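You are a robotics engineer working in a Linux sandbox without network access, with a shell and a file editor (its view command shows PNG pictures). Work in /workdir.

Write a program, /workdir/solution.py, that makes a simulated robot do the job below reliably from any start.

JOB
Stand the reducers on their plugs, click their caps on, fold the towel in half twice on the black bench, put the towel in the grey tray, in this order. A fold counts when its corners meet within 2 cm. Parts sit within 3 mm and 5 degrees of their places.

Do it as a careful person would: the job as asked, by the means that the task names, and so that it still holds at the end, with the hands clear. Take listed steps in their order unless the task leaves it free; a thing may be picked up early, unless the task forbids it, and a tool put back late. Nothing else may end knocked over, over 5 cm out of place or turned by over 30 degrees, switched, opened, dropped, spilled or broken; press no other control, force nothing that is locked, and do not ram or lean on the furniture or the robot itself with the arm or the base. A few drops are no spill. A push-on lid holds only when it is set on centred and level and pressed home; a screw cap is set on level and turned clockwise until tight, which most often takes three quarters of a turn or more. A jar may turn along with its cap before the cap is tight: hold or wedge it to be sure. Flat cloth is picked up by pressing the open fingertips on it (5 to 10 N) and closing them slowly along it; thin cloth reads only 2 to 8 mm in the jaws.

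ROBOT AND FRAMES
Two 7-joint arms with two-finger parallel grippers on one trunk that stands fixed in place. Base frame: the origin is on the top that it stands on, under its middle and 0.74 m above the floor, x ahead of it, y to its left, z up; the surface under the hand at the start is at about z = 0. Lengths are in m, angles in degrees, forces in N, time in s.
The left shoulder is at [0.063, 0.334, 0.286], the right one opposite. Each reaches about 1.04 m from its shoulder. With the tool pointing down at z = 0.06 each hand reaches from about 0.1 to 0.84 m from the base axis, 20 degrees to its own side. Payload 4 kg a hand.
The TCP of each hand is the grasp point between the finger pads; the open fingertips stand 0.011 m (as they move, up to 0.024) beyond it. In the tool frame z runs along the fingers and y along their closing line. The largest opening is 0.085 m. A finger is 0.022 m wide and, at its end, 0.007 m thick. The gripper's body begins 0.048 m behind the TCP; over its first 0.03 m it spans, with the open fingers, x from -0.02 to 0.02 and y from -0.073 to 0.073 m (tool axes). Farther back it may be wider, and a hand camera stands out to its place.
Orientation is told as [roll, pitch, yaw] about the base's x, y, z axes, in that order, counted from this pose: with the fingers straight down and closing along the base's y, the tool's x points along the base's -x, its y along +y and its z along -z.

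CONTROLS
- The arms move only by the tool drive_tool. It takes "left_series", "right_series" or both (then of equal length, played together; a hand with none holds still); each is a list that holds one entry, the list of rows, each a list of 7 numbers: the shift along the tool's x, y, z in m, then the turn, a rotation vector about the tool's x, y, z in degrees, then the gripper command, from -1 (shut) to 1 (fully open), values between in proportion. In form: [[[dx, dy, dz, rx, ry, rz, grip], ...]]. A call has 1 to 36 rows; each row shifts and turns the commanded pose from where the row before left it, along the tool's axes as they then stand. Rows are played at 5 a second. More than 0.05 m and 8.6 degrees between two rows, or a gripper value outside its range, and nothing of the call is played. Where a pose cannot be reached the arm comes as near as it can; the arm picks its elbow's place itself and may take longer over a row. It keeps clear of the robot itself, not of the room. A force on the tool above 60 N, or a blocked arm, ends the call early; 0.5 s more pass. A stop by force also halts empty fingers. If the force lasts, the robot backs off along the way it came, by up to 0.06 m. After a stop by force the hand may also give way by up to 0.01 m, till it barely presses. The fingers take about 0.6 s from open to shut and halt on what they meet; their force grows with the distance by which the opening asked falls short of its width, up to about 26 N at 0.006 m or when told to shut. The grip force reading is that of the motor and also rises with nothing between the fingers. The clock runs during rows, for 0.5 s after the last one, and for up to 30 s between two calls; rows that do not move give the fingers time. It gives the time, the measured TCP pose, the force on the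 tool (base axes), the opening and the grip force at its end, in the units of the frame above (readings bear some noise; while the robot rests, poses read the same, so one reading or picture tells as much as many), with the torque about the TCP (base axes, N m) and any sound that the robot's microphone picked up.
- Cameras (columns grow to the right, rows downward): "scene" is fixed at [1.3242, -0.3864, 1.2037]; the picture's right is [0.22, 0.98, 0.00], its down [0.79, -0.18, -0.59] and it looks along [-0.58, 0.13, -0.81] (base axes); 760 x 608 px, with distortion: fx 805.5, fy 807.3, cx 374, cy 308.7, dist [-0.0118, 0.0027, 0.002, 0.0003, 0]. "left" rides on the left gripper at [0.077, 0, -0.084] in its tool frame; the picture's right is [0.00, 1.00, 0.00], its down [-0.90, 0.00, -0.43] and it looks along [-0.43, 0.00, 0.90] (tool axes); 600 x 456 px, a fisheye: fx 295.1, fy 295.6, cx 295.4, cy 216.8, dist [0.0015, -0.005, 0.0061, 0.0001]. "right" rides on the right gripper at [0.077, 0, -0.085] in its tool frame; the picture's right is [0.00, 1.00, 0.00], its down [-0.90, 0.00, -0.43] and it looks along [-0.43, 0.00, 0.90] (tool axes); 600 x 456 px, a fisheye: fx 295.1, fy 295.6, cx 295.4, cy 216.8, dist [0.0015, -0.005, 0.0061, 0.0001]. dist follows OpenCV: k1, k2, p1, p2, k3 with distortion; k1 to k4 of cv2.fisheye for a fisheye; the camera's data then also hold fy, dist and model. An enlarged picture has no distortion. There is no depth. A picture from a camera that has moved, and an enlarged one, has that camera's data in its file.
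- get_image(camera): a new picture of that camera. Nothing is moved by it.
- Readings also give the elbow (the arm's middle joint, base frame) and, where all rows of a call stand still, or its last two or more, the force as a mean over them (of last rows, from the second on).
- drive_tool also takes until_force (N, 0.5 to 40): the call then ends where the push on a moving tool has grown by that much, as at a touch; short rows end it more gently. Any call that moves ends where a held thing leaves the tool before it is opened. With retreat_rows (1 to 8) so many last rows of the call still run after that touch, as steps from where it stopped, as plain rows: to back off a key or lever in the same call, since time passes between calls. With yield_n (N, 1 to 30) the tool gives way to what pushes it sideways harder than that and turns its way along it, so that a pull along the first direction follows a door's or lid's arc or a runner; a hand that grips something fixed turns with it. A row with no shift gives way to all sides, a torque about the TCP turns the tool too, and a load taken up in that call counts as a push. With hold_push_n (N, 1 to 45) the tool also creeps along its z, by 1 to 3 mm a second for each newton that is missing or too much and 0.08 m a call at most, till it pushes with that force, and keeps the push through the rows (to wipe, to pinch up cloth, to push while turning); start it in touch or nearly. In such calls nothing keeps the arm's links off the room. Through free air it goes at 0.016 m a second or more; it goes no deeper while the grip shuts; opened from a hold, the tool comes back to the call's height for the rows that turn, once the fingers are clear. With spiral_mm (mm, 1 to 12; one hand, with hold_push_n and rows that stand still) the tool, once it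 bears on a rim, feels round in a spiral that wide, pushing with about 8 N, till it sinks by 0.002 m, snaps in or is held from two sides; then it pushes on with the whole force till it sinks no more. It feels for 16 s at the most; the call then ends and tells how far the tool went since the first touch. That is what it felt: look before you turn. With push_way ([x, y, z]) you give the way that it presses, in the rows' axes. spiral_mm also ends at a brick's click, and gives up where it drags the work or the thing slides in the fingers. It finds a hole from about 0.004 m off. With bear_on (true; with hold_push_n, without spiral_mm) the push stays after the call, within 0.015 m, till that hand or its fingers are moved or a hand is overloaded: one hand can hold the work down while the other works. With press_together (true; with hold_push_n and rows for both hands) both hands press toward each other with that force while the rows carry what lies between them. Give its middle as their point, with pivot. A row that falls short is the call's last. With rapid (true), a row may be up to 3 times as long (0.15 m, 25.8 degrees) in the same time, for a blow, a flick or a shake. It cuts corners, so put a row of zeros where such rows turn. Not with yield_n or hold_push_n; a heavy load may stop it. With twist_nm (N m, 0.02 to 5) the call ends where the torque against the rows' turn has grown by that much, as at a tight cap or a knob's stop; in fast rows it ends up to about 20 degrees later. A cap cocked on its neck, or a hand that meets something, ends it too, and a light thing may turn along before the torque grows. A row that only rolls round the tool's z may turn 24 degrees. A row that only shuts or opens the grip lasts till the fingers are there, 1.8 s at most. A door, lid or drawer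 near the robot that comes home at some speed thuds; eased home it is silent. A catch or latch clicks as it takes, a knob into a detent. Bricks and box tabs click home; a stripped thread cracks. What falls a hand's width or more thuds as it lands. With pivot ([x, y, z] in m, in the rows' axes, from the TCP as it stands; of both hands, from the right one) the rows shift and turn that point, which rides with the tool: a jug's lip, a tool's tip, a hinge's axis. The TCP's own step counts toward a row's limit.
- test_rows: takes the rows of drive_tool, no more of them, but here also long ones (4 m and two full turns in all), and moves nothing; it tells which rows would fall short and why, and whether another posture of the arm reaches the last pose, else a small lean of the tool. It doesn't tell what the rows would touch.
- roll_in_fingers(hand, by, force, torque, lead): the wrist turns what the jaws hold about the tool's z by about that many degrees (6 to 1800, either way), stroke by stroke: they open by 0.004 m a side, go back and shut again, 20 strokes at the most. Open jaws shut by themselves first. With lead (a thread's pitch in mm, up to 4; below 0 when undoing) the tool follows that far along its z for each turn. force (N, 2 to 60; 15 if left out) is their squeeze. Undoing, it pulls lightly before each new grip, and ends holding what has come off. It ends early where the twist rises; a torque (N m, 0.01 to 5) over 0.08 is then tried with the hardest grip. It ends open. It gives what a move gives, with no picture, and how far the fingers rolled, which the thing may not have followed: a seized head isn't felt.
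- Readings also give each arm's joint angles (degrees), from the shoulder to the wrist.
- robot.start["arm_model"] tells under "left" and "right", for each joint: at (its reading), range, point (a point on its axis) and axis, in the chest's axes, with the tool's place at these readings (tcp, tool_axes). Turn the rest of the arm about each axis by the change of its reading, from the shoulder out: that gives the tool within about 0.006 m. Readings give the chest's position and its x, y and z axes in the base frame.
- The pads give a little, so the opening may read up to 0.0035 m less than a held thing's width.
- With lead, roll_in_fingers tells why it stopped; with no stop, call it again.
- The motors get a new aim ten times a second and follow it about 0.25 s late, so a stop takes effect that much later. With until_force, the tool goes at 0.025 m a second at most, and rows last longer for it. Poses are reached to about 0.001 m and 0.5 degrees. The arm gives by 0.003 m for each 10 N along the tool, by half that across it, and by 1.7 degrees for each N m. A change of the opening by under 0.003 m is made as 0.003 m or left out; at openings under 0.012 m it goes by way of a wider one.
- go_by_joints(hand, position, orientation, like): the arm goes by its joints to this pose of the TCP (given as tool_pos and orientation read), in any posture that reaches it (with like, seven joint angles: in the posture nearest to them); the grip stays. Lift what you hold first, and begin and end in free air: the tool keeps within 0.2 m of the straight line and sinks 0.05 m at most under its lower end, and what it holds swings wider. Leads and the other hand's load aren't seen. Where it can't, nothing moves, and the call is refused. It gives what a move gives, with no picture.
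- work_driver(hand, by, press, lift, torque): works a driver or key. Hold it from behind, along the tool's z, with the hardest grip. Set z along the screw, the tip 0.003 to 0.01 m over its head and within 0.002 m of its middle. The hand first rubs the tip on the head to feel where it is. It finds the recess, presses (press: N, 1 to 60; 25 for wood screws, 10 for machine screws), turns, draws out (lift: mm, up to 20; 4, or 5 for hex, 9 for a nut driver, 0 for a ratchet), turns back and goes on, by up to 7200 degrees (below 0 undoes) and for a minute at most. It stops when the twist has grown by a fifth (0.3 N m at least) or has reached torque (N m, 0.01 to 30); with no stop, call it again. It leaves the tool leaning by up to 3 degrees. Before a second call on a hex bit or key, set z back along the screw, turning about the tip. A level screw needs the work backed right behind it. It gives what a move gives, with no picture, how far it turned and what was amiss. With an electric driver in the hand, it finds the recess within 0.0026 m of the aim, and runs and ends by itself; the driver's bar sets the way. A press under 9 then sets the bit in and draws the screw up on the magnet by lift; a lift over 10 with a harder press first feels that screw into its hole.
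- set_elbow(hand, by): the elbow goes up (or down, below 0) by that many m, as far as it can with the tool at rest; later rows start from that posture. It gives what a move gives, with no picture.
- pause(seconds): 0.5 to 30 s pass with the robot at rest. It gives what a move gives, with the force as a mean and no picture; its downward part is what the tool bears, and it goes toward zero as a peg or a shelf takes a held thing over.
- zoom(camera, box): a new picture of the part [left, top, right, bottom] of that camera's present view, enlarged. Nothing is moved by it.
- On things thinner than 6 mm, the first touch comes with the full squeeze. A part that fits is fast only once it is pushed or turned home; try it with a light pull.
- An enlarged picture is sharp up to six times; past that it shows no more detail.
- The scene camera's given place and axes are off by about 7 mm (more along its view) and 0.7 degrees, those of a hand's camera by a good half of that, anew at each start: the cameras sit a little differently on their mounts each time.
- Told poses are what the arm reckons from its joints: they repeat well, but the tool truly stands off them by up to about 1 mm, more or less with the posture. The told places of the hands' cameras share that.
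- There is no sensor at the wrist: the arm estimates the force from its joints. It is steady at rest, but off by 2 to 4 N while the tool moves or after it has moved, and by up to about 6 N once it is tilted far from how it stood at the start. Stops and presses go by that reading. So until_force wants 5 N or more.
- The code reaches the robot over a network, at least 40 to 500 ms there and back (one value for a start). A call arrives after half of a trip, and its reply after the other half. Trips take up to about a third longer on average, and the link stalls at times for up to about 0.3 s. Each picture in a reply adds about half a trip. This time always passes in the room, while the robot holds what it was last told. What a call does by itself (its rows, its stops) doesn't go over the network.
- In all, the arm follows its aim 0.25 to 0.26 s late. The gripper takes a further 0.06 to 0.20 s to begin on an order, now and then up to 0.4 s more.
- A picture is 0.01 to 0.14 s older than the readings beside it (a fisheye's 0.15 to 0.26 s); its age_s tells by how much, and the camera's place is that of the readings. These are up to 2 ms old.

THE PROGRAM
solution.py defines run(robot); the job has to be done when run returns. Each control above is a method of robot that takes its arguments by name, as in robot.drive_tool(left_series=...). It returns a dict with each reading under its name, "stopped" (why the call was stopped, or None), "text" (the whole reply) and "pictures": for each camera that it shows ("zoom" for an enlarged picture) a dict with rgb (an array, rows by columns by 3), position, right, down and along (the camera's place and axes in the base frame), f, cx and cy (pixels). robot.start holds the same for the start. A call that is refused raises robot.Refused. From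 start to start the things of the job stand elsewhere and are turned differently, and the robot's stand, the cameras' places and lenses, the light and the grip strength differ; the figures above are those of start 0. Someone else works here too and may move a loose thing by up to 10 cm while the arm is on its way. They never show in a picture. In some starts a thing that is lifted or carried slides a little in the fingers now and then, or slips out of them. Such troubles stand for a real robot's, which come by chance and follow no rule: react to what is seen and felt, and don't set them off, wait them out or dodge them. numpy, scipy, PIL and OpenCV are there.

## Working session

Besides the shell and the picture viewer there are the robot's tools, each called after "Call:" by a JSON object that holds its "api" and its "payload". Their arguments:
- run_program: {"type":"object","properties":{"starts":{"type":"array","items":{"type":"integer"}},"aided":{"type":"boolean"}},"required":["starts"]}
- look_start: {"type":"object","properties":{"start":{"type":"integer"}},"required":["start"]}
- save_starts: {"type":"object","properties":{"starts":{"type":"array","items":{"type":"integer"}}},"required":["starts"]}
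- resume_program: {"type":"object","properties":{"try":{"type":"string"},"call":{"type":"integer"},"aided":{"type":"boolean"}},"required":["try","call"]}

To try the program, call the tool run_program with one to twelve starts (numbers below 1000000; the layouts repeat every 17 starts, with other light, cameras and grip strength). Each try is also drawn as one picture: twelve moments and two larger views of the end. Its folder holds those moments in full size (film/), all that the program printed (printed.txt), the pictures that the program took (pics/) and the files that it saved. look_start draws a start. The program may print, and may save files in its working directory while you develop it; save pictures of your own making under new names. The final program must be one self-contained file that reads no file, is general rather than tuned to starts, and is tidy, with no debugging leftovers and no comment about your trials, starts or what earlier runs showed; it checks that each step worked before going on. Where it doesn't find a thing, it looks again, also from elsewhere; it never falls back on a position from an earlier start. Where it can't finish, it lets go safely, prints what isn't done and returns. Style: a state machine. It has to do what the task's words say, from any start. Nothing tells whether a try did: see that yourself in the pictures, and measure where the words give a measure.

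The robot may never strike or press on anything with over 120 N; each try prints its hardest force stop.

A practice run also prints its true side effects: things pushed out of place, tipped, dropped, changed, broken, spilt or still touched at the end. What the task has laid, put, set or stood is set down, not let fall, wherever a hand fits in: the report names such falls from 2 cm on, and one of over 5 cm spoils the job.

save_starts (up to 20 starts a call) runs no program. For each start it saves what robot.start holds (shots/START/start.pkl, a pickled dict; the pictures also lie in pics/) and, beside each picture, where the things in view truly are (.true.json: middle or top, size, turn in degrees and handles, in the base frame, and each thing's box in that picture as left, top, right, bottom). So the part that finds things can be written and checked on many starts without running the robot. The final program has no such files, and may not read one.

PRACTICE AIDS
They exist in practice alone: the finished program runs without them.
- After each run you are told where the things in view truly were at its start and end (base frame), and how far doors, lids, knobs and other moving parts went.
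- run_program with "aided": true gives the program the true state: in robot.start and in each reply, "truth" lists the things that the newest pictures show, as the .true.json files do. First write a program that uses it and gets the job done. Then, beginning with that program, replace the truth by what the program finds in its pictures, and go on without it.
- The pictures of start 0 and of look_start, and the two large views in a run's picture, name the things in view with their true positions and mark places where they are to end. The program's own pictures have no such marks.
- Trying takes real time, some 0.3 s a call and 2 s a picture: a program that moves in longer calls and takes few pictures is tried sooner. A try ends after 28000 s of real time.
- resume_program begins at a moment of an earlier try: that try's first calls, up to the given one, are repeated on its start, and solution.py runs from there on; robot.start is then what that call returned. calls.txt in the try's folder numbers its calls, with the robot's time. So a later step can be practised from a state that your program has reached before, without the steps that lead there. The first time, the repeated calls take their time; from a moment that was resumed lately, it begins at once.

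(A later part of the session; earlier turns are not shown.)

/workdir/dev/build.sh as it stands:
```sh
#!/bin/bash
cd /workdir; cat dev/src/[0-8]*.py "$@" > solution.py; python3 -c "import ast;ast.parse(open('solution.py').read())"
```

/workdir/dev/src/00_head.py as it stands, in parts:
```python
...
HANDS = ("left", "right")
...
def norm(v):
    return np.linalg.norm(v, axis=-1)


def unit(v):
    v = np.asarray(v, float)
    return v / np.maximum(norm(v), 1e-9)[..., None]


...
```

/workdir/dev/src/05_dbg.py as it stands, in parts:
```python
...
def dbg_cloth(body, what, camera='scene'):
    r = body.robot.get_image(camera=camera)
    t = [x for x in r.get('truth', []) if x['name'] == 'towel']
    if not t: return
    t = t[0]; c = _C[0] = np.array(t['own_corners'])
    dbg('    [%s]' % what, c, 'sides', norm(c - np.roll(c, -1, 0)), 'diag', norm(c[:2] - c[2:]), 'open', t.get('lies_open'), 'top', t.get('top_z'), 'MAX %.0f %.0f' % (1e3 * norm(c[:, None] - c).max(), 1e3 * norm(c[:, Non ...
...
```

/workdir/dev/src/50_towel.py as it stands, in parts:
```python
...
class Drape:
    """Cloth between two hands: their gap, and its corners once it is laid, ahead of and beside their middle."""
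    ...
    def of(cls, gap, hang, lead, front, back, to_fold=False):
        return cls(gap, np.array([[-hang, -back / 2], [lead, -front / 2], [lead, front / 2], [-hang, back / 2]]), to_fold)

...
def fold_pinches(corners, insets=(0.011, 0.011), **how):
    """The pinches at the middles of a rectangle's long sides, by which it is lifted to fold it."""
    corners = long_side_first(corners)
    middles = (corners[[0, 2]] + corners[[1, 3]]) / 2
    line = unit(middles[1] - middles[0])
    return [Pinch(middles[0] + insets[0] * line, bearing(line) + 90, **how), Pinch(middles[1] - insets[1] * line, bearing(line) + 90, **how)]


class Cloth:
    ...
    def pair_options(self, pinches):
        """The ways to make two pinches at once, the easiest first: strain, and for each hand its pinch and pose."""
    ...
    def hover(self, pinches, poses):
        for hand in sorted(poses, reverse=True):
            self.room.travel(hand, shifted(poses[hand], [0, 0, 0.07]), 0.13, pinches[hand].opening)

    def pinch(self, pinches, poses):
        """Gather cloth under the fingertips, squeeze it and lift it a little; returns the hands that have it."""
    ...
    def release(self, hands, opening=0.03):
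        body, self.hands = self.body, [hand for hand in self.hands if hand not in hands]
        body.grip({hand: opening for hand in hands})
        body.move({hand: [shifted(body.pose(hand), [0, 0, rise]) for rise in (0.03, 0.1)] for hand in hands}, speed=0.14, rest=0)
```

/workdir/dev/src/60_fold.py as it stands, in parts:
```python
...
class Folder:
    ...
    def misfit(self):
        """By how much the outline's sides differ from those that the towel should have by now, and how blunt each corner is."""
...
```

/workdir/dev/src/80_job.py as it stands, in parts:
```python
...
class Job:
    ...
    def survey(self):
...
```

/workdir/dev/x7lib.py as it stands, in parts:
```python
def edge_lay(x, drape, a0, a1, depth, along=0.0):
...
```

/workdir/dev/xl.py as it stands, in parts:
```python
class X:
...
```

```bash
cd /workdir; cat dev/src/00_head.py dev/src/05_dbg.py dev/src/30_body.py
```

```text
"""Fits reducers and dust caps on their plate, then folds the towel twice and lays it in the tray.

Lengths are in metres, angles in degrees and places in the robot's base frame. A pose of a hand is
[x, y, z, yaw, lean, side]: the TCP, its turn about the vertical, and its tilt about the closing
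line (lean) and across it (side).
"""
import itertools
from dataclasses import dataclass, field

import cv2
import numpy as np
from scipy import ndimage
from scipy.optimize import least_squares, minimize
from scipy.spatial.transform import Rotation

HANDS = ("left", "right")
UP = np.array([0.0, 0.0, 1.0])
TOOL_DOWN = np.diag([-1.0, 1.0, -1.0])
OPEN = 0.085
CAMERA_PLACE = np.array([0.077, 0.0, -0.085])


class Trouble(Exception):
    """A step has not worked; the state machine decides how to go on."""


# ---------------------------------------------------------------- geometry

def fellow(hand):
    return HANDS[1 - HANDS.index(hand)]


def norm(v):
    return np.linalg.norm(v, axis=-1)


def unit(v):
    v = np.asarray(v, float)
    return v / np.maximum(norm(v), 1e-9)[..., None]


def heading(degrees):
    angle = np.radians(degrees)
    return np.stack([np.cos(angle), np.sin(angle)], -1)


def bearing(v):
    v = np.asarray(v, float)
    return np.degrees(np.arctan2(v[..., 1], v[..., 0]))


def across(v):
    """The plane vector turned by a quarter turn to the left."""
    v = np.asarray(v, float)
    return np.stack([-v[..., 1], v[..., 0]], -1)


def wrap(degrees):
    return (degrees + 180.0) % 360.0 - 180.0


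def at_height(xy, z):
    xy = np.asarray(xy, float)[..., :2]
    return np.concatenate([xy, np.broadcast_to(z, xy.shape[:-1])[..., None]], -1)


def grid(*axes):
    return np.stack(np.meshgrid(*axes, indexing="ij"), -1)


def ring(count):
    return heading(np.arange(count) * 360.0 / count)


def tool_axes(pose):
    """The tool's axes, as columns, of one pose or an array of them."""
    pose = np.asarray(pose, float)
    flat = pose.reshape(-1, 6)
    turn = Rotation.from_rotvec(flat[:, 3:4] * UP, degrees=True).as_matrix()
    tilt = Rotation.from_rotvec(flat[:, [5, 4, 3]] * [1, 1, 0], degrees=True).as_matrix()
    return (turn @ TOOL_DOWN @ tilt).reshape(pose.shape[:-1] + (3, 3))


def tool_angles(axes):
    """Yaw, lean and side of a tool with these axes."""
    whole = Rotation.from_matrix(TOOL_DOWN @ axes)
    quat = whole.as_quat()
    twist = 2 * np.arctan2(quat[2], quat[3])
    side, lean, _ = (Rotation.from_rotvec(-twist * UP) * whole).as_rotvec(degrees=True)
    return np.array([wrap(-np.degrees(twist)), lean, side])


def shifted(pose, by):
    pose = np.array(pose, float)
    pose[..., :len(by)] += by
    return pose


def advanced(pose, by):
    """The pose moved along its own fingers."""
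    pose = np.array(pose, float)
    pose[..., :3] += by * tool_axes(pose)[..., 2]
    return pose


def raised(pose, z):
    pose = np.array(pose, float)
    pose[..., 2] = z
    return pose


def tip_reach(width):
    """How far the fingertips stand beyond the TCP at this opening."""
    return np.interp(width, [0, 0.018, 0.035, 0.046, 0.055, 0.07, 0.085],
                     [0.0239, 0.0242, 0.0232, 0.0217, 0.02, 0.0162, 0.0106])


def dbg(*args):
    def fmt(a):
        if isinstance(a, (list, tuple)): return '[' + ' '.join(fmt(b) for b in a) + ']'
        if isinstance(a, np.ndarray): return fmt(a.tolist()) if a.ndim else fmt(a.item())
        if isinstance(a, (float, np.floating)): return ('%.3f' if abs(a) < 1 else '%.1f') % a
        return str(a)
    with open('dbg.txt', 'a') as f: f.write(' '.join(fmt(a) for a in args) + '\n')




import time as _time
_T0 = _time.time()
def dbg_clock(): return _time.time() - _T0
def dbg_cloth(body, what, camera='scene'):
    r = body.robot.get_image(camera=camera)
    t = [x for x in r.get('truth', []) if x['name'] == 'towel']
    if not t: return
    t = t[0]; c = _C[0] = np.array(t['own_corners'])
    dbg('    [%s]' % what, c, 'sides', norm(c - np.roll(c, -1, 0)), 'diag', norm(c[:2] - c[2:]), 'open', t.get('lies_open'), 'top', t.get('top_z'), 'MAX %.0f %.0f' % (1e3 * norm(c[:, None] - c).max(), 1e3 * norm(c[:, None, :2] - c[:, :2]).max()))
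_N = [0]
def dbg_outline(outline):
    _N[0] += 1
    view = outline.view; plan = Plan.around(outline.middle, 0.28, 0.001)
    im = np.ascontiguousarray(np.uint8(np.dstack(plan.lay(view, 0.003, *np.moveaxis(view.rgb, -1, 0)))))
    px = lambda p: np.int32(np.round(plan.cell(p)[..., ::-1]))
    for p, h in zip(px(outline.points[::2]), outline.hidden[::2]): im[np.clip(p[1], 0, 559), np.clip(p[0], 0, 559)] = (255, 0, 0) if h else (255, 255, 0)
    tips = outline.tips()
    for t in tips: cv2.line(im, tuple(px(t.place)), tuple(px(t.place + 0.027 * t.inward)), (255, 0, 255))
    im = np.ascontiguousarray(im[::-1, ::-1])
    for t in tips: cv2.putText(im, '%.1f' % t.flaw, tuple(559 - px(t.place - 0.018 * t.inward) + [-12, 5]), 0, 0.55, (255, 255, 255), 1)
    for k, c in enumerate(_C[0] if _C[0] is not None else []): cv2.circle(im, tuple(559 - px(c)), 3, (255, 0, 0), -1)
    cv2.imwrite('outline_%02d.png' % _N[0], im[..., ::-1])
    dbg('  outline', _N[0], 'area %.3f' % (outline.area / 0.115), 'hidden', int(outline.hidden.sum()), [(t.place, t.flaw) for t in tips[:6]])
_C = [None]
# ---------------------------------------------------------------- the robot

class Body:
    """The robot's arms, grippers and cameras."""

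    def __init__(self, robot):
        self.robot = robot
        self.reading = robot.start
        self.sounds = ""
        self.opening = {hand: OPEN for hand in HANDS}
        self.mounts = {camera: np.zeros(6) for camera in ("scene",) + HANDS}
        self.shoulder, self.wrist_sense = {}, {}
        for hand in HANDS:
            model = robot.start["arm_model"][hand]
            points = np.array(model["point"])
            self.shoulder[hand] = points[1] + robot.start["chest position"]
            self.wrist_sense[hand] = np.sign(np.dot(model["axis"][6], np.array(model["tool_axes"])[2]))
            self.upper_arm, self.forearm = norm(points[3] - points[1]), norm(points[5] - points[3])
            self.hand_length = norm(points[5] - model["tcp"])
        self.tilts = self._least_tilts()

    def _least_tilts(self):
        """For each distance from the shoulder and height, in cm, the least outward tilt at which the fingertips get there."""
        tilts = np.arange(-56.0, 57.0, 2.0)
        spots = grid(np.arange(0.0, 1.05, 0.01), np.arange(0.0, 0.6, 0.01), tilts)
        poses = np.zeros(spots.shape[:-1] + (6,))
        poses[..., [0, 2, 4]], poses[..., 3] = spots, 180.0
        poses[..., :3] += at_height(self.shoulder["left"], 0.0) - tool_axes(poses[0, 0])[..., 2] * tip_reach(0.0)
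        return tilts[np.argmin(np.abs(tilts) + 3000 * np.maximum(0.016 - self.arm("left", poses)[2], 0), -1)]

    def tilt(self, hand, tips):
        """The least outward tilt at which the hand's fingertips get to these points."""
        cells = 100 * np.stack([norm(tips[..., :2] - self.shoulder[hand][:2]), tips[..., 2]])
        return ndimage.map_coordinates(self.tilts, cells.reshape(2, -1), order=1, mode="nearest").reshape(tips.shape[:-1])

    def holding_poses(self, hand, tips, yaws):
        """Poses that put the shut fingertips at these points, as upright as the arm allows."""
        tips = np.asarray(tips, float)
        off_middle = heading(yaws - self.middle_yaw(hand, tips))
        tilt = self.tilt(hand, tips)[..., None] * off_middle * [1, -1]
        poses = np.concatenate([tips, np.broadcast_to(yaws, tips.shape[:-1])[..., None], tilt], -1)
        return advanced(poses, -tip_reach(0.0))

    def tips(self, hand):
        """Where the shut fingertips are."""
        return self.place(hand) + self.axes(hand)[:, 2] * tip_reach(0.0)

    def place(self, hand):
        return np.array(self.reading[f"{hand}_tool_pos"], float)

    def axes(self, hand):
        return Rotation.from_euler("xyz", self.reading[f"{hand}_orientation"], degrees=True).as_matrix() @ TOOL_DOWN

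    def width(self, hand):
        return self.reading[f"{hand}_width"]

    def force(self, hand):
        return np.array(self.reading[f"{hand}_force"], float)

    def pose(self, hand):
        """The measured pose; its yaw counts whole turns as the last joint does."""
        pose = np.r_[self.place(hand), tool_angles(self.axes(hand))]
        wound = self.middle_yaw(hand, pose) - self.wrist_sense[hand] * self.reading[f"{hand}_joint angles"][6]
        pose[3] = wound + wrap(pose[3] - wound)
        return pose

    def middle_yaw(self, hand, place):
        """The yaw at which the last joint is in the middle of its range."""
        return bearing(np.asarray(place)[..., :2] - self.shoulder[hand][:2]) + 180.0

    def arm(self, hand, poses):
        """Wrist and elbow for these poses, and the room in metres that is left to the arm's limits."""
        along = tool_axes(poses)[..., 2]
        wrist = poses[..., :3] - self.hand_length * along
        span = wrist - self.shoulder[hand]
        length = np.clip(norm(span), 0.15, self.upper_arm + self.forearm - 1e-4)
        ahead = (length ** 2 + self.upper_arm ** 2 - self.forearm ** 2) / (2 * length)
        aside = unit(UP - unit(span) * unit(span)[..., 2:])
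        elbow = self.shoulder[hand] + unit(span) * ahead[..., None] + aside * np.sqrt(self.upper_arm ** 2 - ahead ** 2)[..., None]
        bend = np.degrees(np.arccos(np.clip(np.sum(unit(wrist - elbow) * along, -1), -1, 1)))
        wound = np.abs(poses[..., 3] - self.middle_yaw(hand, poses))
        limits = [self.upper_arm + self.forearm - 0.012 - norm(span), norm(span) - 0.255, norm(span[..., :2]) - 0.15,
                  (112 - bend) * 0.003, (bend - 12) * 0.003, (195 - wound) * 0.002]
        return wrist, elbow, np.min(limits, 0)

    def view(self, camera, picture=None):
        """A new picture of that camera, or one that was taken with the present readings."""
        picture = picture or self.robot.get_image(camera=camera)["pictures"][camera]
        tool = (self.place(camera), self.axes(camera), self.width(camera)) if camera in HANDS else None
        return View(picture, camera, tool).mount(self.mounts[camera])

    def rows(self, tracks, openings):
        rows = []
        for before, after, opening in zip(tracks[:-1], tracks[1:], openings):
            axes = tool_axes(before)
            turn = Rotation.from_matrix(axes.T @ tool_axes(after)).as_rotvec(degrees=True)
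            grip = np.clip(2 * opening / OPEN - 1, -1, 1)
            rows.append([float(v) for v in (*((after[:3] - before[:3]) @ axes), *turn, grip)])
        return rows

    def move(self, paths, speed=0.2, openings=None, rest=1, least=1, **options):
        """Drive each hand through its poses, leg by leg and together, then stand still for some rows.

        Openings are reached gradually over the first leg. Returns why the call was stopped, if it was.
        """
        paths = {hand: np.atleast_2d(np.array(path, float)) for hand, path in paths.items()}
        tracks = {hand: [self.pose(hand)] for hand in paths}
        grips = {hand: [] for hand in paths}
        for leg in range(len(next(iter(paths.values())))):
            steps = {hand: paths[hand][leg] - tracks[hand][-1] for hand in paths}
            count = max(max(norm(step[:3]) / (0.2 * speed), norm(step[3:]) / 8.0) for step in steps.values())
            count = max(int(np.ceil(count - 1e-6)), least)
            for hand, step in steps.items():
                wanted = (openings or {}).get(hand, self.opening[hand])
                tracks[hand] += list(tracks[hand][-1] + np.outer(np.arange(1, count + 1) / count, step))
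                grips[hand] += list(np.linspace(self.opening[hand], wanted, count + 1)[1:])
                self.opening[hand] = wanted
        rows = {hand: self.rows(track + track[-1:] * rest, grips[hand] + grips[hand][-1:] * rest) for hand, track in tracks.items()}
        return self.play(rows, **options)

    def play(self, rows, **options):
        for first in range(0, len(next(iter(rows.values()))), 36):
            self.reading = self.robot.drive_tool(**{f"{hand}_series": [part[first:first + 36]] for hand, part in rows.items()}, **options)
            self.sounds += f" {self.reading.get('heard') or ''}"
            if self.reading["stopped"]:
                break
        return self.reading["stopped"]

    def stay(self, hands, rows=1, **options):
        return self.move({hand: self.pose(hand) for hand in hands}, rest=rows - 1, **options)

    def grip(self, openings, rows=1, **options):
        """Bring the fingers to these openings over so many rows, with the hands at rest."""
        return self.move({hand: self.pose(hand) for hand in openings}, openings=openings, least=rows, **options)

    def settle(self, hand, pose):
        """Go to a pose close by, and take out what the arm falls short of it."""
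        for _ in range(3):
            miss = pose - self.pose(hand)
            if norm(miss[:2]) < 0.0004 and abs(miss[2]) < 0.001 and norm(miss[3:]) < 0.5:
                break
            self.move({hand: pose}, speed=0.08)

    def lift(self, hand, by, speed=0.12):
        return self.move({hand: shifted(self.pose(hand), [0, 0, by])}, speed=speed)

    def lower(self, hand, z, force, speed=0.02):
        """Go straight down to this height; True if the hand met something on the way."""
        return bool(self.move({hand: raised(self.pose(hand), z)}, speed=speed, until_force=force))

    def push_down(self, hand, force, rows, **options):
        """Bear down with this force, wherever the fingers point."""
        return self.stay([hand], rows, hold_push_n=force, push_way=[float(v) for v in -self.axes(hand)[2]], **options)

    def elbow_up(self, hand):
        short = self.arm(hand, self.pose(hand))[1][2] - self.reading[f"{hand}_elbow"][2]
        if short > 0.025:
            self.reading = self.robot.set_elbow(hand=hand, by=float(short))


def hand_balls(width):
    """Balls [x, y, z, radius], in the tool's frame, that cover a hand at this opening."""
    gap, tip = width / 2, tip_reach(width)
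    finger = [(-0.007, gap + 0.004, tip - 0.005, 0.005), (0.007, gap + 0.004, tip - 0.005, 0.005),
              (-0.005, gap + 0.007, tip - 0.022, 0.009), (0.005, gap + 0.007, tip - 0.022, 0.009),
              (0.0, gap + 0.016, tip - 0.046, 0.017), (0.0, gap / 2 + 0.034, -0.068, 0.021)]
    trunk = [(0.0, 0.0, z, 0.046) for z in (-0.1, -0.15, -0.2, -0.25, -0.31)]
    fittings = [(0.086, 0.0, -0.097, 0.026), (0.056, 0.0, -0.115, 0.02), (0.055, 0.0, -0.19, 0.045), (-0.045, 0.0, -0.105, 0.03)]
    return np.array(finger + [(x, -y, z, r) for x, y, z, r in finger] + trunk + fittings)


class Room:
    """What the hands have to keep clear of, and the choice of poses and ways among it."""

    def __init__(self, body):
        self.body = body
        self.plate = self.leaflet = self.tray = self.brink = None
        self.posts = np.zeros((0, 4))

    def balls(self, hand, poses, width):
        """Middles and radii of balls over the hand, then over the arm, and the room to the arm's limits."""
        local = hand_balls(width)
        middles = poses[..., None, :3] + np.einsum("...ij,kj->...ki", tool_axes(poses), local[:, :3])
        wrist, elbow, room = self.body.arm(hand, poses)
        shares = np.linspace(0.2, 1.0, 5)[:, None]
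        shoulder = self.body.shoulder[hand]
        limbs = [wrist[..., None, :] + shares * (elbow - wrist)[..., None, :], shoulder + shares * (elbow - shoulder)[..., None, :]]
        return np.concatenate([middles] + limbs, -2), np.r_[local[:, 3], np.full(10, 0.05)], room

    def gaps(self, hand, poses, width, posts=None, other=None):
        """For each pose, the least gap between the arm and things, and the room to the arm's limits.

        Posts are upright cylinders [x, y, radius, top]; other is the pose of the other hand.
        """
        poses = np.asarray(poses, float)
        middles, radii, room = self.balls(hand, poses, width)
        own = [(*self.body.shoulder[h][:2], 0.06, 0.36) for h in HANDS] + [(0.0, 0.0, 0.06, 0.16), (-0.01, 0.0, 0.035, 1.0)]
        posts = np.concatenate([self.posts if posts is None else np.reshape(posts, (-1, 4)), own])
        near = middles[..., :-10, None, :]
        beside = np.maximum(norm(near[..., :2] - posts[:, :2]) - posts[:, 2], 0.0)
        gap = (np.hypot(beside, np.maximum(near[..., 2] - posts[:, 3], 0.0)).min(-1) - radii[:-10]).min(-1)
        gap = np.minimum(gap, (middles[..., 4:, 2] - radii[4:])[..., radii[4:] > 0.015].min(-1))
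        if self.leaflet is not None:
            gap = np.minimum(gap, (self.to_leaflet(middles) - radii).min(-1) - 0.008)
        if self.tray is not None:
            beside = np.abs(np.abs(in_frame(self.tray, middles)).max(-1) - TRAY_HALF)
            gap = np.minimum(gap, (np.hypot(beside, np.maximum(middles[..., 2] - TRAY_RIM, 0.0)) - radii).min(-1))
        other = self.body.pose(fellow(hand)) if other is None else np.asarray(other)
        others, other_radii, _ = self.balls(fellow(hand), other, self.body.opening[fellow(hand)])
        apart = norm(middles[..., :, None, :] - others[..., None, :, :]) - radii[:, None] - other_radii
        return np.minimum(gap, apart.min((-1, -2)) - 0.01), room

    def to_leaflet(self, points):
        local = in_frame(self.leaflet, points)
        depth, height = local[..., 1] + LEAFLET_HALF[1], points[..., 2]
        slope = unit(LEAFLET_SLOPE)
        front = height * -slope[0] - depth * slope[1]
        over = -depth * slope[0] + height * slope[1] - norm(LEAFLET_SLOPE)
        section = np.where((front > 0) & (over > 0), np.hypot(front, over),
                           np.max([front, height - LEAFLET_SLOPE[1], depth - 2 * LEAFLET_HALF[1]], 0))
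        return np.hypot(np.maximum(section, 0.0), np.maximum(np.abs(local[..., 0]) - LEAFLET_HALF[0], 0.0))

    def clearance(self, places, overhang=0.0):
        """How far these places of the bench are from the things that stay on it, and from its edges."""
        def outside(pose, half):
            beyond = np.abs(in_frame(pose, places)) - half
            return norm(np.maximum(beyond, 0.0)) + np.minimum(beyond.max(-1), 0.0)

        feet = [*(self.body.shoulder[hand][:2] for hand in HANDS), np.zeros(2)]
        gaps = [norm(places - foot) - 0.055 for foot in feet]
        gaps += [outside(pose, half) for pose, half in ((self.plate, PLATE_HALF), (self.leaflet, LEAFLET_HALF), (self.tray, TRAY_HALF)) if pose is not None]
        if self.brink is not None:
            depth = in_frame(self.brink, places)[..., 1]
            gaps += [depth + overhang, BENCH_DEPTH - depth]
        return np.min(gaps, 0)

    def in_sight(self, view, place):
        """Whether the camera sees this place of the bench, and not the leaflet in front of it."""
        return self.leaflet is None or self.to_leaflet(np.linspace(at_height(place, 0.02), view.place, 80)).min() > 0.004

    def strain(self, hand, poses, width, posts=None, other=None, rise=0.06):
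        """How awkward it is to work at each pose and to rise from it; 100 and more where it can't be done."""
        poses = np.asarray(poses, float)
        gap, room = np.minimum(self.gaps(hand, poses, width, posts, other),
                               self.gaps(hand, shifted(poses, [0, 0, rise]), width, posts, other))
        wound = np.abs(poses[..., 3] - self.body.middle_yaw(hand, poses))
        return (600 * np.maximum(0.014 - gap, 0) + 30 * np.maximum(0.04 - gap, 0) + 60 * np.maximum(0.025 - room, 0)
                + (wound / 110) ** 2 + (wound / 145) ** 8 + 100 * (gap < 0.001) + (room < 0) * (100 - 1000 * room))

    def way(self, hand, goal, height, width):
        """Poses that lead from where the hand is to the goal: up, across and down."""
        start = self.body.pose(hand)
        aside = across(unit(goal[:2] - start[:2]))
        best = None
        for extra, bow in sorted(itertools.product((0.0, 0.05, 0.12, 0.24), (0.0, -0.08, 0.08, -0.18, 0.18)), key=lambda c: c[0] + abs(c[1])):
            first, last = (raised(pose, max(pose[2], height + extra)) for pose in (start, goal))
            path = [first, shifted((first + last) / 2, bow * aside), last, goal]
            legs = np.concatenate([np.linspace(a, b, 8) for a, b in zip(path[:2], path[1:3])])
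            gap, room = self.gaps(hand, legs, width)
            slack = min(gap.min() - min(0.02, gap[0], gap[-1]), room.min() - min(0.0, room[0]))
            if best is None or slack > best[0]:
                best = slack, path
            if slack > -0.001:
                break
        return [pose for before, pose in zip([start] + best[1], best[1]) if norm(pose - before) > 0.002] or [goal]

    def travel(self, hand, goal, height, opening=None, speed=0.24):
        """Take the hand to the goal, crossing at this height at least."""
        body = self.body
        opening = body.opening[hand] if opening is None else opening
        for _ in range(3):
            path = self.way(hand, goal, height, max(opening, body.width(hand)))
            stopped = body.move({hand: path}, speed=speed, openings={hand: opening}, rest=2)
            miss = body.pose(hand) - goal
            if norm(miss[:3]) < 0.006 and norm(miss[3:]) < 3.0:
                return
            if stopped and "left the tool" in stopped:
                raise Trouble("the load has left the fingers")
            body.elbow_up(hand)
        raise Trouble(f"the {hand} hand doesn't get to its place")

    def look_pose(self, hand, target, height, turn=0.0):
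        """An easy pose, about this much turned from the wrist's middle, whose camera looks at the target."""
        yaws = self.body.middle_yaw(hand, target) + turn + np.arange(-45.0, 46.0, 15.0)
        options = grid(yaws, np.arange(-30.0, 41.0, 10.0), [0.0, 0.04, 0.08]).reshape(-1, 3)
        poses = np.c_[np.tile(at_height(target, height), (len(options), 1)), options[:, :2], np.zeros(len(options))]
        poses[:, :2] -= heading(options[:, 0] + 180) * (0.1 * height - 0.03) + unit(target[:2] - self.body.shoulder[hand][:2]) * options[:, 2:]
        strain = self.strain(hand, poses, OPEN, rise=0.0) + np.abs(options[:, 1]) / 10 + 20 * options[:, 2] + np.abs(options[:, 0] - yaws[3]) / 20
        return poses[strain.argmin()]

    def look(self, hand, target, height, turn=0.0):
        self.travel(hand, self.look_pose(hand, target, height, turn), height, OPEN)
        return self.body.view(hand)

    def look_over(self, hand, places):
        """A picture from the lowest easy pose at which the open fingers hide none of these places."""
        middle = (places.min(0) + places.max(0)) / 2
        options = grid(np.arange(-105.0, 106.0, 15.0), [0.0, -10.0, 10.0, 20.0, 30.0], np.arange(0.18, 0.52, 0.03), np.arange(-0.3, 0.2, 0.02))
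        turn, lean, height, ahead = options.reshape(-1, 4).T
        yaw = self.body.middle_yaw(hand, middle) + turn
        poses = np.c_[middle - ahead[:, None] * heading(yaw), height, yaw, lean, 0 * lean]
        local = (at_height(places, 0.0) - poses[:, None, :3]) @ tool_axes(poses) - CAMERA_PLACE
        back = bearing(local[..., [2, 0]] * [1, -1])
        side = np.degrees(np.arcsin(np.abs(unit(local)[..., 1])))
        unseen = np.maximum(np.max([-14 - back, back - 32, side - 48], (0, 2)), 0.0)
        costs = 30 * height + np.abs(lean) / 8 + 1.5 * unseen + np.abs(back.mean(1) - 9) / 10
        best = np.inf, None
        for some in np.array_split(np.argsort(costs)[:2400], 24):
            if costs[some[0]] < best[0]:
                total = costs[some] + self.strain(hand, poses[some], OPEN, rise=0.0)
                best = min(best, (total.min(), some[total.argmin()]))
        self.travel(hand, poses[best[1]], 0.18, OPEN)
        return self.body.view(hand)

    def park_pose(self, hand):
        """A pose out of the way, to the hand's own side."""
        place = self.body.shoulder[hand][:2] + (0.31 * heading(5.0) if hand == "left" else 0.42 * heading(-30.0))
        return np.r_[place, 0.34, self.body.middle_yaw(hand, place), 0.0, 0.0]

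    def park(self, hand):
        if norm(self.body.place(hand) - self.park_pose(hand)[:3]) > 0.01:
            self.travel(hand, self.park_pose(hand), 0.2, OPEN)
```

```bash
cd /workdir; cat dev/src/25_cloth.py; cat dev/x10.py; cat dev/h1.py; cat dev/summ.py; cat dev/show.py
```

```text
# ---------------------------------------------------------------- the towel's outline

@dataclass
class Tip:
    """A point at which the towel's outline turns; its flaw is small where it looks like a flat corner."""
    place: np.ndarray
    inward: np.ndarray
    flaw: float


def fit_line(points):
    """A point and the direction of the line through these points."""
    line = cv2.fitLine(np.float32(points) * 1000, cv2.DIST_HUBER, 1.0, 0.01, 0.01).ravel().astype(float)
    return line[2:] / 1000, line[:2] * np.sign(line[:2] @ (points[-1] - points[0]))


def crossing(first, second):
    (a, along_a), (b, along_b) = first, second
    slant = along_a @ across(along_b)
    return a + along_a * ((b - a) @ across(along_b)) / (slant if abs(slant) > 0.05 else 0.05)


def long_side_first(corners):
    sides = norm(np.roll(corners, -1, 0) - corners)
    return np.roll(corners, -int(sides[1::2].sum() > sides[::2].sum()), 0)


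class Outline:
    """The towel as a picture shows it from above: points round it, counterclockwise and one STEP apart."""
    STEP = 0.002

    def __init__(self, view, points, hidden):
        self.view, self.points, self.hidden = view, points, hidden
        self.area = cv2.contourArea(np.float32(points))
        self.middle = (points.min(0) + points.max(0)) / 2

    @classmethod
    def find(cls, view, level=0.003):
        green = view.colours["green"]
        excess = cv2.GaussianBlur((green * (view.bright + 15)).astype(np.float32), (0, 0), 0.5)
        share = excess / np.maximum(cv2.dilate(excess, np.ones((5, 5), np.uint8)), 4.0)
        plan = Plan((-0.15, -0.95), (1.0, 0.45), 0.001)
        green, share, clear = plan.lay(view, level, green, share, view.clear)
        cloth = cv2.morphologyEx(np.uint8((green > 0.045) & (share > 0.45) & (clear > 0.99)), cv2.MORPH_CLOSE, np.ones((5, 5), np.uint8))
        labels, count = ndimage.label(cloth)
        sure = np.bincount(labels[green > 0.12], minlength=count + 2)[1:]
        if sure.max() * plan.step ** 2 < 0.002:
            return None
        border = max(cv2.findContours(np.uint8(labels == 1 + sure.argmax()), cv2.RETR_EXTERNAL, cv2.CHAIN_APPROX_NONE)[0], key=len)
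        border = ndimage.gaussian_filter1d(plan.place(border[:, 0, ::-1]), 1.5, axis=0, mode="wrap")
        if cv2.contourArea(np.float32(border), oriented=True) < 0:
            border = border[::-1]
        length = np.r_[0, np.cumsum(norm(np.diff(border, axis=0)))]
        points = np.stack([np.interp(np.arange(0, length[-1], cls.STEP), length, axis) for axis in border.T], -1)
        return cls(view, points, plan.read(cv2.erode(clear, np.ones((9, 9), np.uint8)), points) < 0.99)

    def stretch(self, index, near, far):
        """The points from near to far along the outline from this one; backward where these are negative."""
        steps = np.arange(round(abs(near) / self.STEP), round(abs(far) / self.STEP) + 1)
        return self.points[(index + int(np.sign(far)) * steps) % len(self.points)]

    def covers(self, places):
        """How far inside the outline these places lie."""
        border = np.float32(self.points * 1000)
        return np.array([cv2.pointPolygonTest(border, (1000 * x, 1000 * y), True) for x, y in np.reshape(places, (-1, 2))]) / 1000

    def tips(self):
        """The outline's tips, the most corner-like first."""
        span = int(0.024 / self.STEP)
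        ahead, behind = (unit(np.roll(self.points, shift, 0) - self.points) for shift in (-span, span))
        angle = (bearing(behind) - bearing(ahead)) % 360
        tips = []
        for index in np.flatnonzero((angle < 140) & (angle <= ndimage.minimum_filter1d(angle, 2 * span, mode="wrap")) & ~self.hidden):
            sides = [self.stretch(index, 0.008, far) for far in (0.05, -0.05)]
            lines = [fit_line(side) for side in sides]
            bent = max(np.abs((side - point) @ across(along)).max() for side, (point, along) in zip(sides, lines))
            square = abs((bearing(lines[1][1]) - bearing(lines[0][1])) % 360 - 90)
            blunt = norm(crossing(*lines) - self.points[index])
            flaw = square / 15 + bent / 0.004 + max(blunt - 0.003, 0) / 0.006
            tips.append(Tip(self.points[index], unit(ahead[index] + behind[index]), float(flaw)))
        return sorted(tips, key=lambda tip: tip.flaw)

    def quadrangle(self):
        """The corners of the quadrangle that the outline follows, with a long side first, and how far its sides stray from it."""
        corners = cv2.boxPoints(cv2.minAreaRect(np.float32(self.points * 1000))).astype(float) / 1000
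        for _ in range(2):
            ends = np.sort(norm(self.points - corners[:, None]).argmin(1))
            lengths = (np.roll(ends, -1) - ends) % len(self.points) * self.STEP
            sides = [self.stretch(end, min(0.026, length / 3), max(length - 0.026, 2 * length / 3, self.STEP)) for end, length in zip(ends, lengths)]
            lines = [fit_line(side) for side in sides]
            corners = np.array([crossing(lines[k - 1], lines[k]) for k in range(4)])
        stray = max(np.abs((side - point) @ across(along)).max() for side, (point, along) in zip(sides, lines))
        return long_side_first(corners), stray

def towel(x): return [t for t in x.robot.get_image(camera='scene')['truth'] if t['name'] == 'towel'][0]
def trial(x, shared, poses, hands, force, opening, steps):
    b = x.body
    P = {h: raised(poses[h], tip_reach(opening) + 0.002) for h in hands}
    c0 = x.corners(); along = unit(c0[1, :2] - c0[0, :2])
    b.move({h: [shifted(P[h], [0, 0, 0.018])] for h in P}, openings={h: opening for h in P}, speed=0.15)
    b.move(P, speed=0.06)
    b.stay(P, 4, hold_push_n=force)
    dbg(hands, 'force', force, 'opening', opening, 'from', norm(c0[[0, 2]] - c0[[1, 3]]) * 1e3)
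    for gathered in steps:
        b.grip({h: gathered for h in P}, rows=3, hold_push_n=force, rest=0)
        t = towel(x); c1 = np.array(t['own_corners'])
        dbg('   to', gathered, [b.width(h) * 1e3 for h in P], 'top', t['top_z'] * 1e3, 'moved', ((c1 - c0)[:, :2] @ along * 1e3).round().astype(int), [b.force(h)[2] for h in P])
    b.grip({h: opening + 0.003 for h in P}, rows=5, hold_push_n=10.0, rest=0)
    x.up(P, 0.018)

def run(robot):
    x = X(robot); c = x.corners()
    k = np.array([[0.274, -0.115], [0.559, -0.194], [0.616, 0.001], [0.323, 0.075]])
    pinches = fold_pinches(k, (0.010, 0.020), opening=0.052)
    strain, shared, poses = x.cloth.pair_options(pinches)[0]
    x.cloth.hover(shared, poses)
    for t in TRIALS: trial(x, shared, poses, *t)
TRIALS = [(HANDS, 8.0, 0.078, (0.06, 0.04, 0.025, 0.016)), (HANDS, 8.0, 0.046, (0.032, 0.02, 0.014)), (HANDS, 8.0, 0.062, (0.045, 0.03, 0.02))]

def run(robot):
    job = dev_setup(robot)
    job.folder = Folder(job.body, job.room); job.stage = "towel"
    job.run("study")
import sys,glob,re,numpy as np
for R in sorted(glob.glob('/workdir/runs/%s_*'%sys.argv[1]),key=lambda r:int(r.split('start')[-1])):
    try: L=open(R+'/dbg.txt').read().split('\n')
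    except: continue
    print('#####',R.split('/')[-1]); out=''; on=False
    for l in L:
        if l.startswith('== study'): on=True
        if l.startswith('TROUBLE'): out+=' !!'+l[8:75].strip()+'!!'
        if not on: continue
        if l.startswith('== '):
            w=l.split()
            if w[1]=='study': print(out) if out.strip() else 0; out='%5s'%w[2]
            else: out+=' >'+w[1].replace('lay_by_','')
        elif '[survey]' in l:
            c=np.array([float(x) for x in re.findall(r'-?\d+\.\d+',l.split('sides')[0])]).reshape(4,3); s=np.linalg.norm(c-np.roll(c,-1,0),axis=1)*1e3
            out+=' z'+','.join('%.0f'%(z*1e3) for z in c[:,2])+' s'+','.join('%.0f'%v for v in s)
            if s.max()<60: out+=' MAX'+l.split('MAX')[1]
        elif l.startswith('  outline'): w=l.split(); out+=' #%s a%.2f'%(w[1],float(w[3]))+(' hid' if w[5]!='0' else '')
        elif l.startswith('  shape'):
            v=[float(x) for x in re.findall(r'-?\d+\.\d+',l)]
            if max(map(abs,v[:4]))<30: out+=' [%s: %s sk%.0f st%.0f bl %s]'%(l.split()[1],','.join('%.0f'%x for x in v[:4]),v[4],v[5],','.join('%.0f'%x for x in v[6:10]))
        elif l.startswith('  pinched'): out+=' p'+'/'.join('%.1f'%float(x) for x in re.findall(r'\d+\.\d+',l))
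    print(out)
    try: print(open(R+'/printed.txt').read()[-400:].strip()) if open(R+'/printed.txt').read().strip() else 0
    except: pass
import sys,glob,cv2,numpy as np
# show.py RUN COLS SCALE cams [box] [from]
R=sorted(glob.glob('/workdir/runs/%s*'%sys.argv[1]))[-1]
cols=int(sys.argv[2]); s=float(sys.argv[3]); cams=sys.argv[4].split(',')
box=tuple(map(int,sys.argv[5].split(','))) if len(sys.argv)>5 and sys.argv[5]!='-' else None
lo=int(sys.argv[6]) if len(sys.argv)>6 else 0; hi=int(sys.argv[7]) if len(sys.argv)>7 else 99999
ims=[]
for f in sorted(glob.glob(R+'/pics/*.png'),key=lambda f:int(f.split('/')[-1].split('_')[0])):
    n,c=f.split('/')[-1][:-4].split('_')
    if c in cams and lo<=int(n)<=hi:
        i=cv2.imread(f)
        if box: i=i[box[1]:box[3],box[0]:box[2]]
        i=cv2.resize(i,None,fx=s,fy=s,interpolation=cv2.INTER_CUBIC if s>1 else cv2.INTER_AREA); cv2.putText(i,n+c[0],(4,14),0,0.5,(0,255,255)); ims.append(i)
while len(ims)%cols: ims.append(0*ims[0])
cv2.imwrite('/workdir/view/t.png',np.vstack([np.hstack(ims[k:k+cols]) for k in range(0,len(ims),cols)]))
```

```bash
cd /workdir; for r in runs/06[3-9]* runs/07*; do echo $r $(ls $r/pics | wc -l); done; cat runs/069*/dbg.txt | cut -c1-220 | head -50; cat dev/h0.py | tail -25 | cut -c1-200
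```

```text
runs/063_start0 28
runs/064_start0 76
runs/065_start0 24
runs/066_start0 30
runs/067_start0 36
runs/068_start0 22
runs/069_start0 30
runs/070_start0 24
layout 0
[left right] force 8.0 opening 0.078 from [289.1 290.5]
   to 0.060 [57.3 58.5] top 26.0 moved [11 -8 -9 10] [13.0 12.2]
   to 0.040 [39.3 38.1] top 29.0 moved [20 -17 -18 19] [9.9 10.5]
   to 0.025 [24.0 24.0] top 31.0 moved [26 -28 -27 25] [9.0 7.2]
   to 0.016 [15.3 15.6] top 37.0 moved [39 -39 -45 38] [9.0 9.4]
[left right] force 8.0 opening 0.046 from [286.3 284.9]
   to 0.032 [31.2 30.3] top 20.0 moved [9 -7 -5 10] [9.2 8.4]
   to 0.020 [18.9 18.9] top 22.0 moved [14 -15 -13 15] [8.4 8.8]
   to 0.014 [13.2 13.2] top 22.0 moved [17 -22 -22 17] [8.9 9.1]
[left right] force 8.0 opening 0.062 from [286.8 283.5]
   to 0.045 [41.7 41.7] top 21.0 moved [9 -9 -7 9] [10.2 10.3]
   to 0.030 [29.1 28.8] top 25.0 moved [15 -15 -14 14] [8.4 6.6]
   to 0.020 [19.2 18.9] top 28.0 moved [21 -20 -19 20] [7.5 6.6]


ARM_MODEL = {'left': {'at': [25.22, 37.6, -14.8, 46.68, 9.03, 96.58, 144.01], 'range': [[-175.0, 175.0], [-126.0, 126.0], [-175.0, 175.0], [2.0, 145.0], [-175.0, 175.0], [-117.0, 117.0], [-175.0, 175.
STATES = {0: {'brink': [0.61552955104667, 0.021820756751670778, 495.0843523712632], 'plate': [0.6191817872004645, -0.4068737102141676, 315.0843523712632], 'leaflet': [0.32000000000000045, -0.527999999
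def dev_setup(robot):
    robot.start.setdefault("arm_model", ARM_MODEL)
    robot.start.setdefault("chest position", [-0.0002, -0.0, 0.2858])
    job = Job(robot); body, room = job.body, job.room
    for h in HANDS:
        w = body.width(h)
        body.opening[h] = OPEN if w > 0.08 else 0.0 if w < 0.015 else w
    T = robot.get_image(camera='scene')['truth']
    tray = [t for t in T if 'tray' in t['name']][0]
    n = min(STATES, key=lambda n: norm(np.array(STATES[n]['tray'][:2]) - (tray.get('centre') or tray.get('top'))[:2]))
    S = STATES[n]; dbg('layout', n)
    for k in ('brink', 'plate', 'leaflet', 'tray'): setattr(room, k, np.array(S[k]))
    body.mounts = {k: np.array(v) for k, v in S['mounts'].items()}
    job.fitter.seats = [CLICKED] * 6; job.fitter.update_room()
    return job
```

```bash
cd /workdir; ls runs/066_start0/pics | tr '\n' ' '; echo; cut -c1-260 runs/066_start0/dbg.txt; python3 dev/show.py 066 3 1.5 left,right 150,130,450,400
```

```text
619_scene.json 619_scene.png 621_right.json 621_right.png 622_scene.json 622_scene.png 625_left.json 625_left.png 626_right.json 626_right.png 634_left.json 634_left.png 635_right.json 635_right.png 637_left.json 637_left.png 639_left.json 639_left.png 641_left.json 641_left.png 643_left.json 643_left.png 645_scene.json 645_scene.png 647_scene.json 647_scene.png 652_right.json 652_right.png 653_scene.json 653_scene.png 
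layout 0
    [survey] [[0.326 0.071 0.009] [0.606 -0.001 0.007] [0.610 -0.010 0.001] [0.331 0.071 0.001]] sides [0.289 0.012 0.291 0.009] diag [0.295 0.284] open 0.520 top 0.013 MAX 295 295
  outline 1 area 0.517 hidden 0 [[[0.561 -0.191] 0.236] [[0.326 0.072] 0.321] [[0.277 -0.114] 0.543] [[0.607 -0.002] 1.5]]
  shape 1 sides [1.9 5.4 8.9 1.8] skew 4.2 stray 2.0 blunt [2.8 1.1 10.1 4.7] [[0.274 -0.116] [0.560 -0.192] [0.617 0.001] [0.323 0.076]]
  unmoved? left 0.113 17.8 103
  unmoved? right 0.644 9.6 95
  pressed l [0.465 0.019 0.019 254.8 0.000 -0.100] [-1.4 2.3 9.6] r [0.421 -0.144 0.018 74.7 -0.600 0.100] [-1.0 1.2 11.1]
  pinched [left right] [5.1 4.5]
    [pinch] [[0.349 0.069 0.007] [0.570 0.019 0.006] [0.589 0.003 0.001] [0.351 0.068 0.001]] sides [0.227 0.025 0.247 0.006] diag [0.249 0.224] open 0.440 top 0.036 MAX 249 249
    [pinch] [[0.349 0.069 0.007] [0.571 0.019 0.006] [0.589 0.003 0.001] [0.351 0.068 0.001]] sides [0.228 0.025 0.247 0.006] diag [0.249 0.225] open 0.440 top 0.036 MAX 249 249
  carried [0.442 -0.062 0.041 75.0 0.166] miss [0.049 -0.023 0.500 -0.131 -0.342] [5.1 4.5] None
    [z] [[0.357 0.067 0.004] [0.560 0.025 0.005] [0.579 0.009 0.001] [0.359 0.066 0.001]] sides [0.207 0.025 0.227 0.004] diag [0.229 0.205] open 0.410 top 0.060 MAX 229 229
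  carried [0.442 -0.063 0.080 75.2 0.167] miss [-0.001 -0.129 -0.200 0.041 0.366] [5.1 4.5] None
    [z] [[0.388 0.061 0.002] [0.529 0.033 0.001] [0.548 0.018 0.001] [0.390 0.060 0.001]] sides [0.144 0.024 0.163 0.002] diag [0.166 0.142] open 0.310 top 0.099 MAX 166 166
  carried [0.442 -0.063 0.120 75.1 0.166] miss [0.499 -0.229 0.100 -0.012 -0.214] [5.1 4.5] None
    [z] [[0.436 0.049 0.002] [0.495 0.043 0.020] [0.504 0.030 0.001] [0.445 0.043 0.001]] sides [0.062 0.025 0.060 0.011] diag [0.071 0.053] open 0.170 top 0.139 MAX 71 71
  carried [0.442 -0.062 0.150 75.1 0.167] miss [0.000 0.157 -0.250 -0.040 0.251] [5.1 4.5] None
    [z] [[0.463 0.040 0.026] [0.504 0.033 0.049] [0.473 0.035 0.020] [0.472 0.032 0.024]] sides [0.048 0.042 0.005 0.012] diag [0.013 0.041] open 0.090 top 0.169 MAX 48 42
  carried [0.635 0.075 0.147 127.3 0.167] miss [0.238 0.073 -0.378 0.238 0.110] [4.8 4.8] None
    [hang] [[0.565 0.157 0.024] [0.599 0.182 0.046] [0.579 0.164 0.018] [0.581 0.159 0.023]] sides [0.048 0.039 0.007 0.016] diag [0.017 0.037] open 0.090 top 0.167 MAX 48 42
  carried [0.456 -0.061 0.009 127.4 0.166] miss [-0.573 -0.972 1.0 0.325 -0.428] [3.9 4.8] None
    [laid] [[0.471 0.100 0.002] [0.465 0.092 0.012] [0.483 0.102 0.009] [0.484 0.100 0.007]] sides [0.014 0.021 0.003 0.014] diag [0.014 0.021] open 0.240 top 0.028 MAX 21 21
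    [survey] [[0.471 0.100 0.001] [0.466 0.093 0.012] [0.484 0.102 0.008] [0.485 0.100 0.007]] sides [0.014 0.021 0.002 0.015] diag [0.015 0.021] open 0.260 top 0.024 MAX 21 20
  outline 2 area 0.264 hidden 0 [[[0.498 -0.139] 0.275] [[0.607 -0.042] 0.646] [[0.367 0.006] 1.4] [[0.485 0.102] 1.7]]
  shape 2 sides [7.2 3.6 -7.2 5.6] skew -12.0 stray 3.7 blunt [6.8 14.0 -5.1 4.1] [[0.614 -0.042] [0.482 0.116] [0.373 0.006] [0.493 -0.142]]
```

View /workdir/view/t.png

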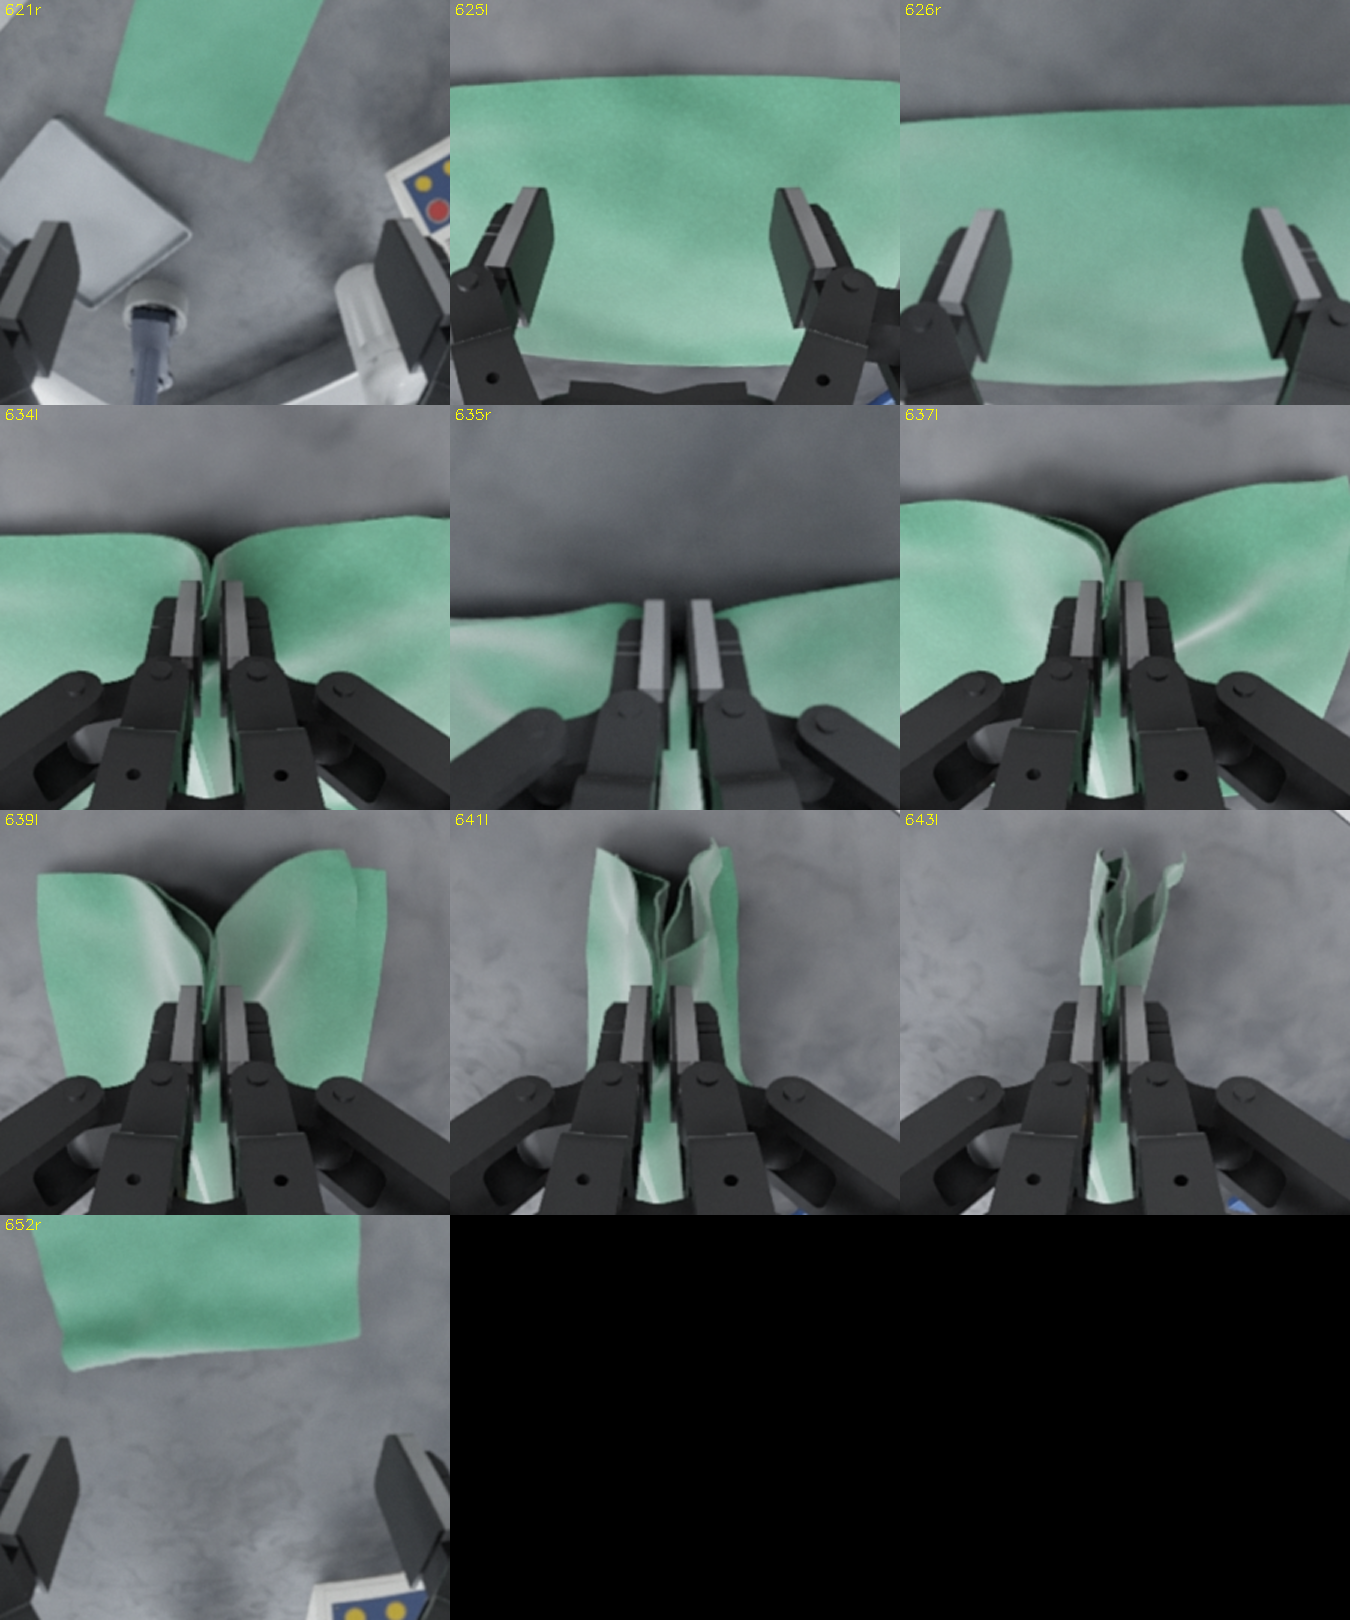

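```bash
cd /workdir; cat > dev/x11.py <<'EOF'

def run(robot):
    x = X(robot); f = x.f; cloth = x.cloth; b = x.body
    f.folds = 1; f.laid_by = np.array([[0.42, -0.14]])
    k = np.array([[0.274, -0.116], [0.560, -0.192], [0.617, 0.001], [0.323, 0.076]])
    pinches = fold_pinches(k, INSETS, opening=OPENING, gathered=GATHERED, force=FORCE, rise=RISE)
    for p in pinches: p.place = p.place + OFF * unit(k[1] - k[0])
    lead = (OPENING - 0.012) / 2
    drape = Drape.of(norm(pinches[0].place - pinches[1].place) - SLACK, 0.147 - lead, lead, 0.196, 0.196)
    strain, shared, poses = cloth.pair_options(pinches)[0]
    cloth.hover(shared, poses)
    cloth.pinch(shared, poses)
    for h in HANDS: dbg_cloth(b, 'pinch', h)
    edge_lay(x, drape, -8, -8, 0.17)
    cloth.release(HANDS, 0.04); f.folds = 2
    f.survey(); f.misfit()
INSETS, OFF, OPENING, GATHERED, SLACK, FORCE, RISE = (0.010, 0.016), 0.0, 0.078, 0.016, 0.002, 8.0, 0.003
EOF
cat > dev/bx.sh <<'EOF'
#!/bin/bash
# bx.sh FILE "python assignments"
cd /workdir; echo "$2" > /tmp/extra.py; ./dev/build.sh dev/h0.py dev/xl.py dev/x7lib.py dev/$1.py /tmp/extra.py
EOF
chmod +x dev/bx.sh; ./dev/bx.sh x11 ""
```

```text
(no output)
```

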